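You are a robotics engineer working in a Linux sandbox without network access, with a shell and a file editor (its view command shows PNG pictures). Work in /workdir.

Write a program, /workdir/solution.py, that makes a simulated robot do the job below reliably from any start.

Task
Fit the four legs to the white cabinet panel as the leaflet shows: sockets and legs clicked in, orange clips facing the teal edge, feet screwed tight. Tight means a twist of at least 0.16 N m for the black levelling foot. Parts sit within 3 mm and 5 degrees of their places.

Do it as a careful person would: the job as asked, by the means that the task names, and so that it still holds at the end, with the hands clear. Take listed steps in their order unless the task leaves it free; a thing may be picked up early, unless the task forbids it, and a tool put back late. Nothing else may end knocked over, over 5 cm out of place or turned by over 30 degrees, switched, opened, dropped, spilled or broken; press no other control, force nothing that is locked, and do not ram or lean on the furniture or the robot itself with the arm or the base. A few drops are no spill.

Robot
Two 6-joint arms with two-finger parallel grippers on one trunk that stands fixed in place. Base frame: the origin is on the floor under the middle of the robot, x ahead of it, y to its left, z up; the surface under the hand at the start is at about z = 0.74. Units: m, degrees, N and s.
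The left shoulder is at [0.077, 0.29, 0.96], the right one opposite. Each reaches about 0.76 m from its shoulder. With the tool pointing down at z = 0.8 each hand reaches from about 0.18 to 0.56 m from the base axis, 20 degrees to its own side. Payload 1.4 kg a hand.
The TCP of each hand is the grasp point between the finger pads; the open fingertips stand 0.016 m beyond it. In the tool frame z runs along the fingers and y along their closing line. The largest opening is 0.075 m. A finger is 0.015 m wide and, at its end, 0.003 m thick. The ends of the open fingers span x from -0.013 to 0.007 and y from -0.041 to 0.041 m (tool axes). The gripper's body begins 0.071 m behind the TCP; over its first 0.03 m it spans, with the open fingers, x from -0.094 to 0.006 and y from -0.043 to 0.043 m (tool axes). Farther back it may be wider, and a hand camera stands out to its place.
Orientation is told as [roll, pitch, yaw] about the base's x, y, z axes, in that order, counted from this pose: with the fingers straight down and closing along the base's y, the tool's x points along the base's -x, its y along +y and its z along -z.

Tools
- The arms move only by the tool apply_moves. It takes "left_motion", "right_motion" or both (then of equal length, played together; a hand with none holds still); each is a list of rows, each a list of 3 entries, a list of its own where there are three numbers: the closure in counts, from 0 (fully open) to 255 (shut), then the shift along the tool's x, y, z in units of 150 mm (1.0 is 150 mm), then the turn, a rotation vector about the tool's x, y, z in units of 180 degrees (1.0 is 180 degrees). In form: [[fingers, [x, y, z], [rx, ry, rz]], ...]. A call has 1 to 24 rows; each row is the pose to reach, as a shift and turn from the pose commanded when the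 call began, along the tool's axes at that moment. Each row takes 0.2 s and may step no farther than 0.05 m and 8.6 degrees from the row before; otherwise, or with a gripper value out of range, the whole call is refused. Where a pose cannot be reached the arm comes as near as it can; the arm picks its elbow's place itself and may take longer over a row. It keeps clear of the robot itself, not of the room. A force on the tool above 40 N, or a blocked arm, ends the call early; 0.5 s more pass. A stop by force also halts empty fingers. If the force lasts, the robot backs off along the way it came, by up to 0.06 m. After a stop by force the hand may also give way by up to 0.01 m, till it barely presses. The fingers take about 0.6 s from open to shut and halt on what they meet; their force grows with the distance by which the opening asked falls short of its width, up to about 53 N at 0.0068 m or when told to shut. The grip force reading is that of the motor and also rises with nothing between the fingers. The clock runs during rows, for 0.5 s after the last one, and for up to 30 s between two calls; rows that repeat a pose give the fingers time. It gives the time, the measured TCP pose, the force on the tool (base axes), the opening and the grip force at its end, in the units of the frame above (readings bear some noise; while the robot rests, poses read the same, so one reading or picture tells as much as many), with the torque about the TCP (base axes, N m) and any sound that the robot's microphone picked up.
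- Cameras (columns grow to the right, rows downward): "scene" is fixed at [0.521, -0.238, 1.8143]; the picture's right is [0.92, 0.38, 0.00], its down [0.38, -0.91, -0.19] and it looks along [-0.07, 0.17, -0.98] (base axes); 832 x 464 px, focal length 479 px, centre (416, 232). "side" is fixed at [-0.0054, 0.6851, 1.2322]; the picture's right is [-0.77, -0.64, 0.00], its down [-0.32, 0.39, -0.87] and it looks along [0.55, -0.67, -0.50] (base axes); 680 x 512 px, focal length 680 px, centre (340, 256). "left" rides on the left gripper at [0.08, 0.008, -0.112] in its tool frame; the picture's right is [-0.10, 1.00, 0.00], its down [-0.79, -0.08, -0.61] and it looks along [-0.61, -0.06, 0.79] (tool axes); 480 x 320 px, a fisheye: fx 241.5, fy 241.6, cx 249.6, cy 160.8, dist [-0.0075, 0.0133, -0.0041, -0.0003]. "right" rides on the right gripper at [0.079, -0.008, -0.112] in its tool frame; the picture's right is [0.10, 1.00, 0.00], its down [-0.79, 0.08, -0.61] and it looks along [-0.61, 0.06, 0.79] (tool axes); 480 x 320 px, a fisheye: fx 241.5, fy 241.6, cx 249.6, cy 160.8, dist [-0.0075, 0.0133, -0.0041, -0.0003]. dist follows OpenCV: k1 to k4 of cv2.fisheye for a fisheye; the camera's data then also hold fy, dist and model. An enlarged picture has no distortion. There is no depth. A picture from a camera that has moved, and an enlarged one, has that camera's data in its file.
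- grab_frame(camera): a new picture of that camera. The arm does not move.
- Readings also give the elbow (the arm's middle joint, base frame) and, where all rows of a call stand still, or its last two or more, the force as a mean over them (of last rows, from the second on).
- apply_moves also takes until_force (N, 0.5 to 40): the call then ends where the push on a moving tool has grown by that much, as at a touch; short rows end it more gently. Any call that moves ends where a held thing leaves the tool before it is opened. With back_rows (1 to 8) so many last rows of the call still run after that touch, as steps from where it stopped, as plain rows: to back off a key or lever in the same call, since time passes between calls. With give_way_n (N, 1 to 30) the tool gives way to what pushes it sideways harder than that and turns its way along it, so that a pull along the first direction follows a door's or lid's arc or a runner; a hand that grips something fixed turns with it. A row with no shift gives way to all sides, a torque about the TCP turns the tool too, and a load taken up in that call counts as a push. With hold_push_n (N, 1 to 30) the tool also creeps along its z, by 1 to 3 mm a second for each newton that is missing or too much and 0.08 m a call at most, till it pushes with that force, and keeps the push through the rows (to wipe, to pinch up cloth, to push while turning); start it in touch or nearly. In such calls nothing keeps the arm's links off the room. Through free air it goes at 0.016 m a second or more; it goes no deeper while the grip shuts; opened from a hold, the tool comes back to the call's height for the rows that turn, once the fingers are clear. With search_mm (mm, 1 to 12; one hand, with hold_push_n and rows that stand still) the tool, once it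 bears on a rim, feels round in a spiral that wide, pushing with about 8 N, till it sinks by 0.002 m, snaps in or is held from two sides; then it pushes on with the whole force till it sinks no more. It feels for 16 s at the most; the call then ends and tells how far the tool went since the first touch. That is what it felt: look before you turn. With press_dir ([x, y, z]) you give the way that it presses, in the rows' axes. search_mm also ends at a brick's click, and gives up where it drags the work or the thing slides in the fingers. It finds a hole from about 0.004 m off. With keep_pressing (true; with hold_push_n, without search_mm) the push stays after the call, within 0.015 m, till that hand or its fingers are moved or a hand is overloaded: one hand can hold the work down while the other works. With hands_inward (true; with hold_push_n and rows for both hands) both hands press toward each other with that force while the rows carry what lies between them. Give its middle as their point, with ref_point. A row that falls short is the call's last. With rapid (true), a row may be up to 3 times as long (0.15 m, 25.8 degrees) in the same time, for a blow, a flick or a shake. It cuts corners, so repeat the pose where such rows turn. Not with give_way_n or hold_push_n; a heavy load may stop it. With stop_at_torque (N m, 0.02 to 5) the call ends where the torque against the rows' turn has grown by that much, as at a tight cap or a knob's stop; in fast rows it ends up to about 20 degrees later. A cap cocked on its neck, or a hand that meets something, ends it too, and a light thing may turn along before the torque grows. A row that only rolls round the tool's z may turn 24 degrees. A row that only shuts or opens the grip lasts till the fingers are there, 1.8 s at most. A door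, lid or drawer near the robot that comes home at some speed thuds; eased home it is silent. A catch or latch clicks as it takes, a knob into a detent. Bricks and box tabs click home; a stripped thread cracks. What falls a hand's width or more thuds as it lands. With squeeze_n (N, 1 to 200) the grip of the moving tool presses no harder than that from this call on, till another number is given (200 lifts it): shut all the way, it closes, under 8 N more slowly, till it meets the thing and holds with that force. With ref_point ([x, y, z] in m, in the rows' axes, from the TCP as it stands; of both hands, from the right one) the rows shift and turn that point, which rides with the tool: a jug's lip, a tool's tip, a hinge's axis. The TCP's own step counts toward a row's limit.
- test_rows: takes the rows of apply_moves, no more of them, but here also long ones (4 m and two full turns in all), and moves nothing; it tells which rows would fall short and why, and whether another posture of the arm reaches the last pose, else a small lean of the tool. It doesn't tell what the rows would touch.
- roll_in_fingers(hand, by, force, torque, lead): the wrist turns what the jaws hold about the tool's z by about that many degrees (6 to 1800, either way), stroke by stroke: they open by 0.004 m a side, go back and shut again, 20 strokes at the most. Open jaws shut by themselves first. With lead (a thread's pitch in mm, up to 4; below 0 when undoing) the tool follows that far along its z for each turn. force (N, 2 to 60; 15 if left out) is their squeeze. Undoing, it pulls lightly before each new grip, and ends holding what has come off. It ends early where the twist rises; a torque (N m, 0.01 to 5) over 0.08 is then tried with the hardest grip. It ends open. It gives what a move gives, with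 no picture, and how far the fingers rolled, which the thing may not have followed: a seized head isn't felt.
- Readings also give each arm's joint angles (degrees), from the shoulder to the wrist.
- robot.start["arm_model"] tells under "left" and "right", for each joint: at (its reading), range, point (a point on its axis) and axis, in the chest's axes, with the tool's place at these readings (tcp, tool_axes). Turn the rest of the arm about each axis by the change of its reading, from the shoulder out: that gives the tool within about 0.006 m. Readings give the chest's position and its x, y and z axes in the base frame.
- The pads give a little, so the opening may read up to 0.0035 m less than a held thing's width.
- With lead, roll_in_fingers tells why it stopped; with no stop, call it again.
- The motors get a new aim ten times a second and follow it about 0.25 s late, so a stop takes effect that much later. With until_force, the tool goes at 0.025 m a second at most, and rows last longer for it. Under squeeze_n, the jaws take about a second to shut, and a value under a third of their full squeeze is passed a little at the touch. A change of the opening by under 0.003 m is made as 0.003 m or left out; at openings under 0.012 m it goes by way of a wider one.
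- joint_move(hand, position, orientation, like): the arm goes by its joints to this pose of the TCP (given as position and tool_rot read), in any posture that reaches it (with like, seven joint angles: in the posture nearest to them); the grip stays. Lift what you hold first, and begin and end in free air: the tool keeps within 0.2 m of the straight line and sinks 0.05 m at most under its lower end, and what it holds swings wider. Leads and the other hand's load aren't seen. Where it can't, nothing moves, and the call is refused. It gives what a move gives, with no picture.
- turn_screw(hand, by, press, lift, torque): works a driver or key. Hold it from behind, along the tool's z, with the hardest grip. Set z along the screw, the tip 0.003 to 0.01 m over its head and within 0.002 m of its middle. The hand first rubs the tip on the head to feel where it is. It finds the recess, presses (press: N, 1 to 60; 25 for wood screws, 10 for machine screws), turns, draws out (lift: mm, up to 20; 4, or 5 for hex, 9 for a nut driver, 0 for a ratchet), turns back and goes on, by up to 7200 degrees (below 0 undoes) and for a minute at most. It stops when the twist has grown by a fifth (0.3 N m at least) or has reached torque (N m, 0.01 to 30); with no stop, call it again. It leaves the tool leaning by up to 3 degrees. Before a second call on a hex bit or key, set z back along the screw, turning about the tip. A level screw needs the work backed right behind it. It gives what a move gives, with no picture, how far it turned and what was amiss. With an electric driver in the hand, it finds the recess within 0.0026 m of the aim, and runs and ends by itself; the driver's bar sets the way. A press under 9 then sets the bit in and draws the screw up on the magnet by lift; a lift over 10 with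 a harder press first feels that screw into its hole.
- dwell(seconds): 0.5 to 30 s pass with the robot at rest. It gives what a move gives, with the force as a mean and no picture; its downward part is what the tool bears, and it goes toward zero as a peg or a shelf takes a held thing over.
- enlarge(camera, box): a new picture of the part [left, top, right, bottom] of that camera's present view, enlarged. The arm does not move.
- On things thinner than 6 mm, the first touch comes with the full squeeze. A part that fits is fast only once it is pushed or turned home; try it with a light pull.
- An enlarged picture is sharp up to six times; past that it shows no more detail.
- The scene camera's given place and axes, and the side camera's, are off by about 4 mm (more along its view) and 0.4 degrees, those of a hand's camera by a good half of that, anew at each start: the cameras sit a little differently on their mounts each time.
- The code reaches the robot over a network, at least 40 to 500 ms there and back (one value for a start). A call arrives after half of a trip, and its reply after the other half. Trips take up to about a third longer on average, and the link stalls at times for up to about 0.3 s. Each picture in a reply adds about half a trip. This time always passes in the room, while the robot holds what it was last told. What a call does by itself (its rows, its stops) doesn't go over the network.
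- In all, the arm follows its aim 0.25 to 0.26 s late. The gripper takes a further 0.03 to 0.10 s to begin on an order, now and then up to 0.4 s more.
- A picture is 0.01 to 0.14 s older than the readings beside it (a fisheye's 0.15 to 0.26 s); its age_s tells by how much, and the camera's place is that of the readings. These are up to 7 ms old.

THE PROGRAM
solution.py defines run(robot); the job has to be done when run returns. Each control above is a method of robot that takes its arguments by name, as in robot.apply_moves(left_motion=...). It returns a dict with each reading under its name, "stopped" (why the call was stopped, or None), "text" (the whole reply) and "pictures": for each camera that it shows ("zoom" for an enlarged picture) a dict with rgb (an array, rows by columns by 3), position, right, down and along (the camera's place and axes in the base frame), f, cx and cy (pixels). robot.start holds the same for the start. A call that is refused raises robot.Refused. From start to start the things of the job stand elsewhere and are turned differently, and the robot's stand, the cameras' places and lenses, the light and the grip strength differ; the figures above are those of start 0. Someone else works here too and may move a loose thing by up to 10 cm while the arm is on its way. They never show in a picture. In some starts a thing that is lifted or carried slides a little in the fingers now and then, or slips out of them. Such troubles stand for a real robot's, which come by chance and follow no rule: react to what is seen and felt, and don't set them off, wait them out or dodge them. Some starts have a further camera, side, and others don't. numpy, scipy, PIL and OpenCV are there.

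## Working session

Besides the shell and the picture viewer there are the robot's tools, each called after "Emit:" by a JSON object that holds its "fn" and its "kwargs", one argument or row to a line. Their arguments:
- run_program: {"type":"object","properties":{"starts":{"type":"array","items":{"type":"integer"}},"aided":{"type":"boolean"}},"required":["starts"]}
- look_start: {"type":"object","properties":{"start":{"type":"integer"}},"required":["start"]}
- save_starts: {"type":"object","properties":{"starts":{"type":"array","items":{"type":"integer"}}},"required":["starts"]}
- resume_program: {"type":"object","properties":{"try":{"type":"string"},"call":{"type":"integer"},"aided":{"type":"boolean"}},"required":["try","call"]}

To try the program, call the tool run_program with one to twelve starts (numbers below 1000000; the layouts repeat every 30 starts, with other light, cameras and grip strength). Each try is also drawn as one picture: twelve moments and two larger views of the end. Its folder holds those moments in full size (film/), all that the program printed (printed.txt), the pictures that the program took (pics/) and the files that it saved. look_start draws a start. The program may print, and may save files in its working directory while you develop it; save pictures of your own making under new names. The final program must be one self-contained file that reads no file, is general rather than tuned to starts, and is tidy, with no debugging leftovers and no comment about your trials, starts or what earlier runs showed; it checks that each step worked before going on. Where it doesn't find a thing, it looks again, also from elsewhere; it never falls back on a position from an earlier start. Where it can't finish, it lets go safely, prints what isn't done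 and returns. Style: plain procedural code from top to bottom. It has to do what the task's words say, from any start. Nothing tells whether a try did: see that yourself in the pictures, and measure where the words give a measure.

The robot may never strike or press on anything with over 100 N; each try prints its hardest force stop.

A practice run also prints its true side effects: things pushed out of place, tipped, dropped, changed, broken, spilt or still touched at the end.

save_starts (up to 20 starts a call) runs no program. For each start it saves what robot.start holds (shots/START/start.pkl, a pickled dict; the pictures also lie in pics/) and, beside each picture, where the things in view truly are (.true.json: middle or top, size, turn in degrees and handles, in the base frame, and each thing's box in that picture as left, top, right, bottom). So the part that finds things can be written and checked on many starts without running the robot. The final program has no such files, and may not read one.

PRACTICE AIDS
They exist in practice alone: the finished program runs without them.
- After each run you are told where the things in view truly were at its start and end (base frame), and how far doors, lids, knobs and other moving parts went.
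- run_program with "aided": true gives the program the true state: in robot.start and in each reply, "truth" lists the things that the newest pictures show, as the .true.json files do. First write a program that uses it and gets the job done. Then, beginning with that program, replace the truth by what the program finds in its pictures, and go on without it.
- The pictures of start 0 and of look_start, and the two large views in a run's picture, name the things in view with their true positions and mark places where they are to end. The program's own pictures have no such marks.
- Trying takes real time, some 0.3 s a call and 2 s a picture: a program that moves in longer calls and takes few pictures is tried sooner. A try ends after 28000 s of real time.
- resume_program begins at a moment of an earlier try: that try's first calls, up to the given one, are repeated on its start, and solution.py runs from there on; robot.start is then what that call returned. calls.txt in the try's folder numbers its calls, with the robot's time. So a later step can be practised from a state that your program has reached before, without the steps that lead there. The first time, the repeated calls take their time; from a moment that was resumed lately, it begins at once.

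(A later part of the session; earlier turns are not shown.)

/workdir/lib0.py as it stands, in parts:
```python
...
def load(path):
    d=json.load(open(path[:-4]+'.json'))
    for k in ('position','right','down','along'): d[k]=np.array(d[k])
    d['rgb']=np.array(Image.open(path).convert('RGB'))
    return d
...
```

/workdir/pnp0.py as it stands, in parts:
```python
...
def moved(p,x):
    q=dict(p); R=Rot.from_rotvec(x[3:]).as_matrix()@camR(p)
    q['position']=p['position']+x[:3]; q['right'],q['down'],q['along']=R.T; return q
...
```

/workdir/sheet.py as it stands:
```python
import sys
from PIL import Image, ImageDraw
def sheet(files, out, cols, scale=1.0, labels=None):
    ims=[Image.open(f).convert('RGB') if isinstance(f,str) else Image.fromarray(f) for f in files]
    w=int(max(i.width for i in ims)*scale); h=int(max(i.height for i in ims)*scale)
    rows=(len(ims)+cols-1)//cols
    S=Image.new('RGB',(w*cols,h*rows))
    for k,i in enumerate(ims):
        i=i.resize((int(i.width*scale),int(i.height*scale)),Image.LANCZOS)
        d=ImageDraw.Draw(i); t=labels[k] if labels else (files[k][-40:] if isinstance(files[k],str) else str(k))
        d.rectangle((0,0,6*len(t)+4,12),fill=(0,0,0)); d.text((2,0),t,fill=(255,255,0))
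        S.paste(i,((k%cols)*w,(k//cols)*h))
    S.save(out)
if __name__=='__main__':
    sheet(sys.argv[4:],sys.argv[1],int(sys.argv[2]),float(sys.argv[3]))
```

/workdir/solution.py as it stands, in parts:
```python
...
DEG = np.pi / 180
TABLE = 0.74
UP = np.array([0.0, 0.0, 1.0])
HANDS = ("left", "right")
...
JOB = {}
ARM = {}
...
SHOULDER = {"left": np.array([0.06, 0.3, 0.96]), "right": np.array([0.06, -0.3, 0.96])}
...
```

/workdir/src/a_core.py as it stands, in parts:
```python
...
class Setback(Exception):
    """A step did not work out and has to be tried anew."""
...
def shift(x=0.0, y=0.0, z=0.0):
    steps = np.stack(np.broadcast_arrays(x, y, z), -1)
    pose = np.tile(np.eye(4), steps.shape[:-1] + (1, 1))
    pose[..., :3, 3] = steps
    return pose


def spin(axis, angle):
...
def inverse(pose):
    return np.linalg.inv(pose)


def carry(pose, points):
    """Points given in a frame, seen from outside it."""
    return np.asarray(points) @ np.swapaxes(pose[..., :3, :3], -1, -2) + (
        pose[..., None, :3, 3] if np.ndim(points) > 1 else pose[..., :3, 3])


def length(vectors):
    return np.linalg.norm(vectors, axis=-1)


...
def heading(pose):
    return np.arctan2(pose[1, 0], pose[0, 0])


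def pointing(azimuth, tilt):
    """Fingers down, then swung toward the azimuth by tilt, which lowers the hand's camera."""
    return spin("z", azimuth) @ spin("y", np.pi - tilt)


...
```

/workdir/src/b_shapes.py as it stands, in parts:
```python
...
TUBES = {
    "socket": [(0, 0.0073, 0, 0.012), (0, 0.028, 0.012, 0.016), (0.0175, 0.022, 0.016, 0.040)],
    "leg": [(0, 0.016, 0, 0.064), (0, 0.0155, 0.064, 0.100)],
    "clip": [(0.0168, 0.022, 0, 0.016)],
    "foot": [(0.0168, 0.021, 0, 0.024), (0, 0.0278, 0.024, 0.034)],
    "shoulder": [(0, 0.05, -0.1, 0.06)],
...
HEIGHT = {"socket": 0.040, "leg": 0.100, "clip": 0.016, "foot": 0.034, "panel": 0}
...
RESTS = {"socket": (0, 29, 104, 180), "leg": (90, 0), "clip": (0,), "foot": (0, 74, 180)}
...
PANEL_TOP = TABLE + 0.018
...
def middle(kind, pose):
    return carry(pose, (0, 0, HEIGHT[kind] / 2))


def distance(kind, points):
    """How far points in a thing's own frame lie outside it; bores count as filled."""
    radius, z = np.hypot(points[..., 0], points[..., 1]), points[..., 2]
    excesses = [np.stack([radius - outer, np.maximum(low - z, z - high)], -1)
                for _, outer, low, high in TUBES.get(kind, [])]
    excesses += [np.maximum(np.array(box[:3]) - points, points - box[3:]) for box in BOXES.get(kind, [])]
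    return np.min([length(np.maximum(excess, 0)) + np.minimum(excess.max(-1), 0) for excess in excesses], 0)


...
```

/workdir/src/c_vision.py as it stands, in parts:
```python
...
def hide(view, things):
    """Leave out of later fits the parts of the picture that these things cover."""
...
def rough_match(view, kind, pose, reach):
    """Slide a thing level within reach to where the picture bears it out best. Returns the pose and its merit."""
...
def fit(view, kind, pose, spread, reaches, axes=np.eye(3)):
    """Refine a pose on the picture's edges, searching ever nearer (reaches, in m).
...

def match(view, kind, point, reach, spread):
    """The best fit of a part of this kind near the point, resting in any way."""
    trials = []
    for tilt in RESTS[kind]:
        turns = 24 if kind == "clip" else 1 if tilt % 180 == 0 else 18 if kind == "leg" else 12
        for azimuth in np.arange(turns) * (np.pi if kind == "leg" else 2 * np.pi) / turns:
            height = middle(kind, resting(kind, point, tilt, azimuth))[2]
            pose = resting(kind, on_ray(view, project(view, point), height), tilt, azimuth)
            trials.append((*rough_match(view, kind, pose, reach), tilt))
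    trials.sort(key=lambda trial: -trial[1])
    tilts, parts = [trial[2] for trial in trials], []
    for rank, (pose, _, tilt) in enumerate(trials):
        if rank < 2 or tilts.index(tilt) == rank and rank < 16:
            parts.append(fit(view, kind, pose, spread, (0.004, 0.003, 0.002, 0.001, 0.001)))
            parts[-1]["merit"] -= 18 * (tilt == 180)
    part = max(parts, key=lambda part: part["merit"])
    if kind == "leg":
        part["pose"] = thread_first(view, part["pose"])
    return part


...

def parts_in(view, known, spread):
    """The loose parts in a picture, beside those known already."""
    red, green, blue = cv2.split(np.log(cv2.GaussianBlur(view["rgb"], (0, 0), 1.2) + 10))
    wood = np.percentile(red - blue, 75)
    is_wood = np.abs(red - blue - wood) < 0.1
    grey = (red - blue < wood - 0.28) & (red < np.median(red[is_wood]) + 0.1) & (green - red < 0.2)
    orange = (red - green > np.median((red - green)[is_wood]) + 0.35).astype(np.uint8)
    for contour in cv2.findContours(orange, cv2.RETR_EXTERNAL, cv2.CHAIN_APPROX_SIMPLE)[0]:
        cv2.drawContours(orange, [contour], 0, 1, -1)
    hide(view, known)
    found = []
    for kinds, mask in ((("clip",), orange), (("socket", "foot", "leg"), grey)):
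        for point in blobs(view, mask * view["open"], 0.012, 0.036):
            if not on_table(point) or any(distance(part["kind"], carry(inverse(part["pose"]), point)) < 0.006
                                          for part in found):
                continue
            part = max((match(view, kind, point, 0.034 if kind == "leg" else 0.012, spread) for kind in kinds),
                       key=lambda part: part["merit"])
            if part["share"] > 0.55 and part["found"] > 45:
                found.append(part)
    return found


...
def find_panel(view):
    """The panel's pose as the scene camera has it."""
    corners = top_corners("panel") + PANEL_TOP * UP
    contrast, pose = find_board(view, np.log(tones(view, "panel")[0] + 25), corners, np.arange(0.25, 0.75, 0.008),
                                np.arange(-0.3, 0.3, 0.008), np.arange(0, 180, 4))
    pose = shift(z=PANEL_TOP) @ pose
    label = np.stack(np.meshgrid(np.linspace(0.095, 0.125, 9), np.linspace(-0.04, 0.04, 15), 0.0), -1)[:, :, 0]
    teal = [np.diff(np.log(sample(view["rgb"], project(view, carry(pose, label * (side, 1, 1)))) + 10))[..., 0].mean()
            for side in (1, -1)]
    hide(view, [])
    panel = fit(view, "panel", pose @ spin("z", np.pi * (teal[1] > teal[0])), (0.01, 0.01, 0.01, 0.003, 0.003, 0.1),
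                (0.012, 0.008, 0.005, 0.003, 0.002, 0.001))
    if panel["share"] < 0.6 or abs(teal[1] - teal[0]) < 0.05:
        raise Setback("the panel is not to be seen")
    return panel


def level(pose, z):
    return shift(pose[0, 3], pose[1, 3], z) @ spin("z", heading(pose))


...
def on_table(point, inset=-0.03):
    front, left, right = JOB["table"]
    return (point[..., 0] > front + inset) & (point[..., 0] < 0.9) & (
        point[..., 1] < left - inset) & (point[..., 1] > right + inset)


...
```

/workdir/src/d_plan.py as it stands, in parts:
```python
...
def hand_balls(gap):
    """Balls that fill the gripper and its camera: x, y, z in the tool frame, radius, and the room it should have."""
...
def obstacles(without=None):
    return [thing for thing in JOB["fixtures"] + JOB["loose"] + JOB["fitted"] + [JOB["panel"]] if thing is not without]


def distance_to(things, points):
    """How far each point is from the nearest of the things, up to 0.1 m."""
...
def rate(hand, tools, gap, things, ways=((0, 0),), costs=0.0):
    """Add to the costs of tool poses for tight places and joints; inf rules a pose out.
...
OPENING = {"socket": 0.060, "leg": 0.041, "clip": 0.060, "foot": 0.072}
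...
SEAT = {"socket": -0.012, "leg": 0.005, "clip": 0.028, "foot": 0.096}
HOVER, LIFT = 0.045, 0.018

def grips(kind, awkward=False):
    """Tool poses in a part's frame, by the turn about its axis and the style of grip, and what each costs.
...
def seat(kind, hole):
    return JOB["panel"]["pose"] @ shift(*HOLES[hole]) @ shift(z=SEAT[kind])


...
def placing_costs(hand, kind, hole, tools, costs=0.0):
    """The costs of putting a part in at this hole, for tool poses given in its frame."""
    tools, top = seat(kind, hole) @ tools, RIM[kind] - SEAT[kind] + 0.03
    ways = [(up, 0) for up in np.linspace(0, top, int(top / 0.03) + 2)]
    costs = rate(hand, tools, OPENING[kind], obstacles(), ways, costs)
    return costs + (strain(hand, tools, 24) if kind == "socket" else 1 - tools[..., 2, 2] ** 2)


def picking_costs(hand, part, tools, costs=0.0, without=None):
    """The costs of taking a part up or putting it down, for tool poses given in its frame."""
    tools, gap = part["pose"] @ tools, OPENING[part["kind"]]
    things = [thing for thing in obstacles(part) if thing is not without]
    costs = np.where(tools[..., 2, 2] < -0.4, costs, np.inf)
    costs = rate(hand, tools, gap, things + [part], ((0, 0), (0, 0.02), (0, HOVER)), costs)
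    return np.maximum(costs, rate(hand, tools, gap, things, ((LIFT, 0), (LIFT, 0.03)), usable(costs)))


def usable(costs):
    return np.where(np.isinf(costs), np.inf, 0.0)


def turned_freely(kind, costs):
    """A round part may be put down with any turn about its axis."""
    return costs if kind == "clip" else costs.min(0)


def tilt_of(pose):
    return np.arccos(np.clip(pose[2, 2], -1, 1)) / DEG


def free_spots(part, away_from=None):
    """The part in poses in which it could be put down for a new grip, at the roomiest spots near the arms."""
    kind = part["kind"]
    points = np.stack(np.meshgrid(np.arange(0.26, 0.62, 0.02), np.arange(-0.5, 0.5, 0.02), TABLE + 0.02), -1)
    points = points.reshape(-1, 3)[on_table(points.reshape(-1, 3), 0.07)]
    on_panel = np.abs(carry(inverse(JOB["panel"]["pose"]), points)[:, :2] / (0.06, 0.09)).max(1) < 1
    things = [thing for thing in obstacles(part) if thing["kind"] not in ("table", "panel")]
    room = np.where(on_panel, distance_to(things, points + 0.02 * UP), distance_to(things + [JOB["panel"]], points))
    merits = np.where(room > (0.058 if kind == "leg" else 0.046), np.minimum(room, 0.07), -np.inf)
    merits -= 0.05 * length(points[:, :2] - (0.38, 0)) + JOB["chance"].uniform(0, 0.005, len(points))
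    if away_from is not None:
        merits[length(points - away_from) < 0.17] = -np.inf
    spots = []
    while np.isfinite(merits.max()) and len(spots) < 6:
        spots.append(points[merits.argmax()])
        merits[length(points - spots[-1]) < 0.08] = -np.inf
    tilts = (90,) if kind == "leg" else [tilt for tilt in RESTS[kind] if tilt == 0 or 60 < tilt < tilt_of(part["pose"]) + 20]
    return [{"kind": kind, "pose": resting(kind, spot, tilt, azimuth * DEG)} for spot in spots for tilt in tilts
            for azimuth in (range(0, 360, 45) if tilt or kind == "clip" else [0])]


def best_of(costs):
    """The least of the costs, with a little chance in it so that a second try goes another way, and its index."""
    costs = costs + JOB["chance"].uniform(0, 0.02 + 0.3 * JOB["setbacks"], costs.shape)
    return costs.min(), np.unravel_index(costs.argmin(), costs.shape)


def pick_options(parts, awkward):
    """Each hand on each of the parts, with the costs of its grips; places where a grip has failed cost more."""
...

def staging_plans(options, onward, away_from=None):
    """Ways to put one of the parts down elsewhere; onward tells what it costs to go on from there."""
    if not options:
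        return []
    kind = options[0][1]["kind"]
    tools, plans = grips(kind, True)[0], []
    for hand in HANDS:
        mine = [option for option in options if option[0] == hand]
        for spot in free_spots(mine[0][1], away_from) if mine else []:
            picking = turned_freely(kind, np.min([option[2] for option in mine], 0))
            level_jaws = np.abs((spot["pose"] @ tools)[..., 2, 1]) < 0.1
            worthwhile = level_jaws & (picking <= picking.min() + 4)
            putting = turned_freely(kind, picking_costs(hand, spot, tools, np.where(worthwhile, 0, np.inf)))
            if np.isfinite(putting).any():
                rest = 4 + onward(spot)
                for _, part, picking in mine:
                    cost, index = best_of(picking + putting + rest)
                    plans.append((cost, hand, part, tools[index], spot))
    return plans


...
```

```bash
cd /workdir; python - <<'E'
s=open('src/b_shapes.py').read()
s=s.replace('''"""How far points in a thing's own frame lie outside it; bores count as filled."""''','''"""How far points in a thing's own frame lie outside it."""''')
s=s.replace('''    excesses = [np.stack([radius - outer, np.maximum(low - z, z - high)], -1)
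                for _, outer, low, high in TUBES.get(kind, [])]''','''    excesses = [np.stack([np.maximum(radius - outer, (inner or -1) - radius), np.maximum(low - z, z - high)], -1)
                for inner, outer, low, high in TUBES.get(kind, [])]''')
open('src/b_shapes.py','w').write(s)

s=open('src/c_vision.py').read()
s=s.replace('''            if not on_table(point) or any(distance(part["kind"], carry(inverse(part["pose"]), point)) < 0.006
                                          for part in found):''','''            if not on_table(point) or any(covers(part, point) for part in found):''')
s=s.replace('''            if part["share"] > 0.55 and part["found"] > 45:
''','''            if is_seen(part) and not any(covers(other, middle(part["kind"], part["pose"])) for other in found + known):
''')
s=s.replace('''def parts_in(''','''def is_seen(part):
    return part["share"] > 0.55 and part["found"] > 45


def covers(thing, point):
    local = carry(inverse(thing["pose"]), point)
    return distance(thing["kind"], local) < 0.006 or thing["kind"] in RESTS and length(local - HEIGHT[thing["kind"]] / 2 * UP) < 0.025


def parts_in(''')
s=s.replace('''    hide(view, [])
    panel = fit(view, "panel", pose @ spin("z", np.pi * (teal[1] > teal[0])), (0.01, 0.01, 0.01, 0.003, 0.003, 0.1),
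                (0.012, 0.008, 0.005, 0.003, 0.002, 0.001))
    if panel["share"] < 0.6 or abs(teal[1] - teal[0]) < 0.05:
        raise Setback("the panel is not to be seen")
    return panel
''','''    move_panel(pose @ spin("z", np.pi * (teal[1] > teal[0])))
    hide(view, JOB["fitted"])
    panel = fit(view, "panel", JOB["panel"]["pose"], (0.01, 0.01, 0.01, 0.003, 0.003, 0.1),
                (0.012, 0.008, 0.005, 0.003, 0.002, 0.001))
    if panel["share"] < 0.6 or abs(teal[1] - teal[0]) < 0.05:
        raise Setback("the panel is not to be seen")
    move_panel(panel["pose"])
''').replace('''    """The panel's pose as the scene camera has it."""''','''    """Find the white panel anywhere before the robot, and which of its long edges is the teal one."""''')
s=s.replace('''def level(pose, z):
    return shift(pose[0, 3], pose[1, 3], z) @ spin("z", heading(pose))
''','''def move_panel(pose):
    """Take this as the panel's pose, set level, with all that is fitted to it."""
    pose = shift(pose[0, 3], pose[1, 3], PANEL_TOP) @ spin("z", heading(pose))
    change = pose @ inverse(JOB["panel"]["pose"])
    for thing in JOB["fitted"] + [JOB["panel"]]:
        thing["pose"] = change @ thing["pose"]
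''')
s=s.replace('''def match(view, kind, point, reach, spread):
    """The best fit of a part of this kind near the point, resting in any way."""
''','''def match(view, kind, point, reach, spread, guesses=()):
    """The best fit of a part of this kind near the point, resting in any way or posed as guessed."""
''').replace('''    tilts, parts = [trial[2] for trial in trials], []
''','''    tilts, reaches = [trial[2] for trial in trials], (0.004, 0.003, 0.002, 0.001, 0.001)
    parts = [fit(view, kind, rough_match(view, kind, pose, reach)[0], spread, reaches) for pose in guesses]
''').replace("spread, (0.004, 0.003, 0.002, 0.001, 0.001)))\n            parts[-1]","spread, reaches))\n            parts[-1]")
open('src/c_vision.py','w').write(s)

s=open('src/d_plan.py').read()
a=s.index('def staging_plans')
s=s[:a]+'''def staging_plans(options, placing):
    """Plans to put one of the parts down where a better grip can be had; placing holds the costs from then on."""
    plans = []
    for hand in HANDS:
        mine = [option for option in options if option[0] == hand]
        if not mine:
            continue
        kind = mine[0][1]["kind"]
        (tools, costs), (plain_tools, plain_costs) = grips(kind, True), grips(kind)
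        easiest = turned_freely(kind, np.min([option[2] for option in mine], 0))
        for spot in free_spots(mine[0][1]):
            worthwhile = (np.abs((spot["pose"] @ tools)[..., 2, 1]) < 0.1) & (easiest < easiest.min() + 4)
            putting = turned_freely(kind, picking_costs(hand, spot, tools, np.where(worthwhile, 0, np.inf)))
            if np.isfinite(putting).any():
                onward = min(picking_costs(other, spot, plain_tools, plain_costs + placing[other]).min() for other in HANDS)
                onward = 4 + min(onward, 30 + tilt_of(spot["pose"]) / 10)
                plans += [{"cost": best_of(picking + putting + onward)[0], "hand": hand, "part": part, "tools": tools,
                           "costs": costs + putting, "spot": spot} for _, part, picking in mine]
    return plans


def drag_plans(part):
    """Plans to pull a part out of an awkward place with the shut fingertips."""
    kind, chance, count = part["kind"], JOB["chance"], 60000
    centre, things = middle(kind, part["pose"]), obstacles(part)
    if tilt_of(part["pose"]) < 60 and kind in ("leg", "foot"):
        return []
    tips = carry(part["pose"], chance.uniform((-0.03, -0.03, 0), (0.03, 0.03, HEIGHT[kind]), (count, 3)))
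    tools = shift(*tips.T) @ pointing(chance.uniform(0, 2 * np.pi, count), chance.uniform(0, 65 * DEG, count)) @ spin(
        "z", chance.uniform(0, 2 * np.pi, count)) @ shift(z=-0.016)
    toward = np.arctan2(-0.5 * centre[1], 0.42 - centre[0])
    swerve = chance.uniform(-70, 70, count) * DEG
    ways = spin("z", toward + swerve)[:, :3, 0]

    def apart(tools, moved, balls):
        points = carry(inverse(part["pose"]) @ shift(*moved.T) @ tools, balls[:, :3])
        return (distance(kind, points) - balls[:, 3]).min(1)

    fingertips = hand_balls(0)[:10]
    bites = np.min([apart(tools, step * ways, fingertips) for step in (0.008, 0.012, 0.016, 0.02, 0.024)], 0)
    keep = (bites < -0.003) & (apart(tools, 0 * ways, fingertips) > 0.001) & (tips[:, 2] < centre[2] + 0.006)
    tools, ways, costs = tools[keep], ways[keep], swerve[keep] ** 2 + 150 * (tips[keep, 2] - TABLE)
    costs[np.min([apart(tools @ shift(z=-back), 0 * ways, hand_balls(0)) for back in (0, 0.01, 0.02)], 0) < 0] = np.inf
    for step in (0.03, DRAG):
        costs += 100 * np.maximum(0.03 - distance_to([t for t in things if t["kind"] != "table"], centre + step * ways), 0)
    plans = []
    for hand in HANDS:
        total = rate(hand, tools, 0, things, ((0, 0), (0, HOVER)), costs)
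        total = np.maximum(total, rate(hand, shift(*(DRAG * ways).T) @ tools, 0, things, ((0, 0), (0.03, 0)),
                                       costs + usable(total)))
        if np.isfinite(total).any():
            cost, index = best_of(total)
            plans.append({"cost": 12 + cost, "hand": hand, "part": part, "tool": tools[index], "way": ways[index]})
    return plans


def choose(kind, hole):
    """The best plan for getting a part of this kind to the hole, or at least nearer to it."""
    parts, plans, placing = [part for part in JOB["loose"] if part["kind"] == kind], [], {}

    def least():
        return min((plan["cost"] for plan in plans), default=np.inf)

    for awkward in (False, True):
        if least() < 7:
            break
        tools, costs = grips(kind, awkward)
        options = pick_options(parts, awkward)
        if awkward and kind == "leg":
            break
        placing[awkward] = {hand: turned_freely(kind, placing_costs(hand, kind, hole, tools, usable(costs)))
                            for hand in HANDS}
        for hand, part, picking in options:
            way = length(part["pose"][:2, 3] - seat(kind, hole)[:2, 3])
            plans.append({"cost": best_of(picking + placing[awkward][hand] + way)[0], "hand": hand, "part": part,
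                          "tools": tools, "costs": costs + placing[awkward][hand]})
    if least() > 7:
        plans += staging_plans(options, placing[False])
    if least() > 14:
        plans += [plan for part in parts for plan in drag_plans(part)]
    if np.isinf(least()):
        raise Setback(f"no {kind} can be reached")
    return min(plans, key=lambda plan: plan["cost"])
'''
s=s.replace("HOVER, LIFT = 0.045, 0.018","HOVER, LIFT, DRAG = 0.045, 0.018, 0.065")
s=s.replace("def free_spots(part, away_from=None):","def free_spots(part):").replace('''    if away_from is not None:
        merits[length(points - away_from) < 0.17] = -np.inf
''','')
s=s.replace('''def picking_costs(hand, part, tools, costs=0.0, without=None):''','''def picking_costs(hand, part, tools, costs=0.0):''').replace('''    tools, gap = part["pose"] @ tools, OPENING[part["kind"]]
    things = [thing for thing in obstacles(part) if thing is not without]
''','''    tools, gap, things = part["pose"] @ tools, OPENING[part["kind"]], obstacles(part)
''')
open('src/d_plan.py','w').write(s)
E
cat > plansim.py <<'E'
from offl import *
L=pickle.load(open('v/layouts.pkl','rb'))
for s in map(int,sys.argv[1:]):
    JOB.update(L[s],fitted=[],misses=[],setbacks=0,chance=np.random.default_rng(0))
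    for h in HANDS: ARM[h]={'errors':np.zeros(24)}
    out=[]; t0=time.time()
    for kind in ('socket','leg','clip','foot'):
        holes=[2,3] if kind=='clip' else range(4)
        holes=sorted(holes,key=lambda k:-min(length(seat(kind,k)[:2,3]-SHOULDER[h][:2]) for h in HANDS))
        for hole in holes:
            txt=kind[0]+':'
            for n in range(5):
                try: plan=choose(kind,hole)
                except Setback as e:
                    txt+='FAIL'+str([np.round(middle(kind,p['pose'])[:2],2).tolist() for p in JOB['loose'] if p['kind']==kind]); JOB['fitted'].append({'kind':kind,'pose':seat(kind,hole)}); break
                txt+=f"{plan['cost']:.0f}"; part=plan['part']
                if 'way' in plan: part['pose']=shift(*plan['way']*0.045)@part['pose']; txt+='D'
                elif 'spot' in plan: part['pose']=plan['spot']['pose']; txt+='>'
                else: JOB['loose']=[p for p in JOB['loose'] if p is not part]; JOB['fitted'].append({'kind':kind,'pose':seat(kind,hole)}); break
            out.append(txt)
    print(s,' '.join(out),round(time.time()-t0),'s',flush=True)
E
export OMP_NUM_THREADS=1 OPENBLAS_NUM_THREADS=1; (python plansim.py $(seq 0 14) > v/p1.txt &  python plansim.py $(seq 15 29) > v/p2.txt; wait); cat v/p1.txt v/p2.txt
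```

```text
0 s:0 s:0 s:1 s:0 l:1 l:1 l:1 l:7 c:1 c:3 f:0 f:0 f:0 f:0 3 s
1 s:1 s:0 s:0 s:0 l:2 l:1 l:1 l:6>1 c:5>1 c:14D8>1 f:1 f:0 f:0 f:0 11 s
2 s:0 s:0 s:0 s:0 l:1 l:4 l:7 l:8>1 c:1 c:1 f:1 f:0 f:0 f:0 4 s
3 s:1 s:1 s:1 s:1 l:1 l:1 l:1 l:3 c:1 c:1 f:1 f:1 f:1 f:1 2 s
4 s:1 s:0 s:0 s:1 l:1 l:1 l:2 l:5>1 c:1 c:1 f:1 f:1 f:0 f:0 5 s
5 s:4 s:1 s:0 s:0 l:1 l:6>1 l:6>1 l:7>1 c:1 c:6>1 f:1 f:1 f:0 f:8 11 s
6 s:0 s:0 s:1 s:1 l:1 l:1 l:1 l:6>1 c:1 c:1 f:0 f:0 f:0 f:0 4 s
7 s:0 s:0 s:0 s:0 l:1 l:1 l:7>1 l:14>1 c:1 c:1 f:0 f:0 f:0 f:0 8 s
8 s:2 s:1 s:0 s:0 l:5>1 l:8>1 l:8>1 l:FAIL[[0.73, 0.0]] c:5>1 c:20D2 f:1 f:1 f:0 f:0 13 s
9 s:1 s:0 s:1 s:2 l:4 l:1 l:5>1 l:14D13D8>1 c:1 c:5>1 f:1 f:1 f:0 f:0 12 s
10 s:0 s:0 s:0 s:0 l:1 l:1 l:1 l:7>1 c:1 c:1 f:0 f:0 f:0 f:0 5 s
11 s:0 s:0 s:0 s:1 l:1 l:1 l:1 l:6>1 c:1 c:3 f:1 f:0 f:0 f:1 5 s
12 s:0 s:0 s:0 s:1 l:1 l:4 l:5>1 l:6>1 c:1 c:1 f:0 f:0 f:0 f:0 6 s
13 s:2 s:1 s:1 s:5 l:3 l:1 l:1 l:1 c:1 c:5>1 f:1 f:1 f:0 f:1 5 s
14 s:1 s:1 s:0 s:0 l:1 l:4 l:3 l:5>1 c:5>1 c:14D6 f:1 f:1 f:0 f:0 8 s
15 s:0 s:0 s:1 s:1 l:1 l:5 l:5>1 l:6>1 c:1 c:6 f:1 f:0 f:0 f:1 8 s
16 s:1 s:1 s:1 s:0 l:1 l:5>1 l:2 l:7>1 c:1 c:5>1 f:1 f:1 f:0 f:0 8 s
17 s:1 s:0 s:0 s:1 l:1 l:5 l:5 l:7>1 c:1 c:14D13D10>0 f:1 f:1 f:0 f:0 10 s
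18 s:1 s:0 s:0 s:1 l:1 l:3 l:5>1 l:8>1 c:1 c:2 f:1 f:0 f:0 f:0 6 s
19 s:0 s:0 s:0 s:1 l:2 l:4 l:3 l:9>1 c:1 c:1 f:0 f:0 f:0 f:0 4 s
20 s:1 s:0 s:1 s:2 l:1 l:1 l:1 l:5>1 c:1 c:5>1 f:0 f:1 f:0 f:1 9 s
21 s:0 s:0 s:0 s:1 l:1 l:1 l:1 l:11>1 c:1 c:3 f:1 f:1 f:0 f:0 4 s
22 s:1 s:1 s:0 s:0 l:1 l:2 l:5>1 l:6>1 c:5>1 c:5>1 f:1 f:1 f:0 f:1 18 s
23 s:2 s:1 s:0 s:5 l:1 l:1 l:1 l:5>1 c:1 c:5>1 f:1 f:1 f:1 f:1 7 s
24 s:2 s:1 s:0 s:0 l:2 l:1 l:1 l:6>1 c:5 c:8>1 f:1 f:1 f:1 f:5 7 s
25 s:0 s:0 s:0 s:0 l:1 l:1 l:5>1 l:17D14D10>4 c:1 c:1 f:1 f:0 f:0 f:1 7 s
26 s:1 s:1 s:0 s:0 l:1 l:3 l:6>1 l:14>1 c:1 c:5>1 f:1 f:0 f:0 f:0 9 s
27 s:1 s:0 s:1 s:1 l:1 l:1 l:1 l:5>0 c:1 c:3 f:1 f:0 f:0 f:0 4 s
28 s:1 s:0 s:1 s:2 l:1 l:1 l:1 l:7>1 c:1 c:5>1 f:1 f:1 f:1 f:2 7 s
29 s:0 s:0 s:0 s:0 l:1 l:3 l:5>0 l:6>1 c:1 c:1 f:0 f:0 f:0 f:1 8 s
```

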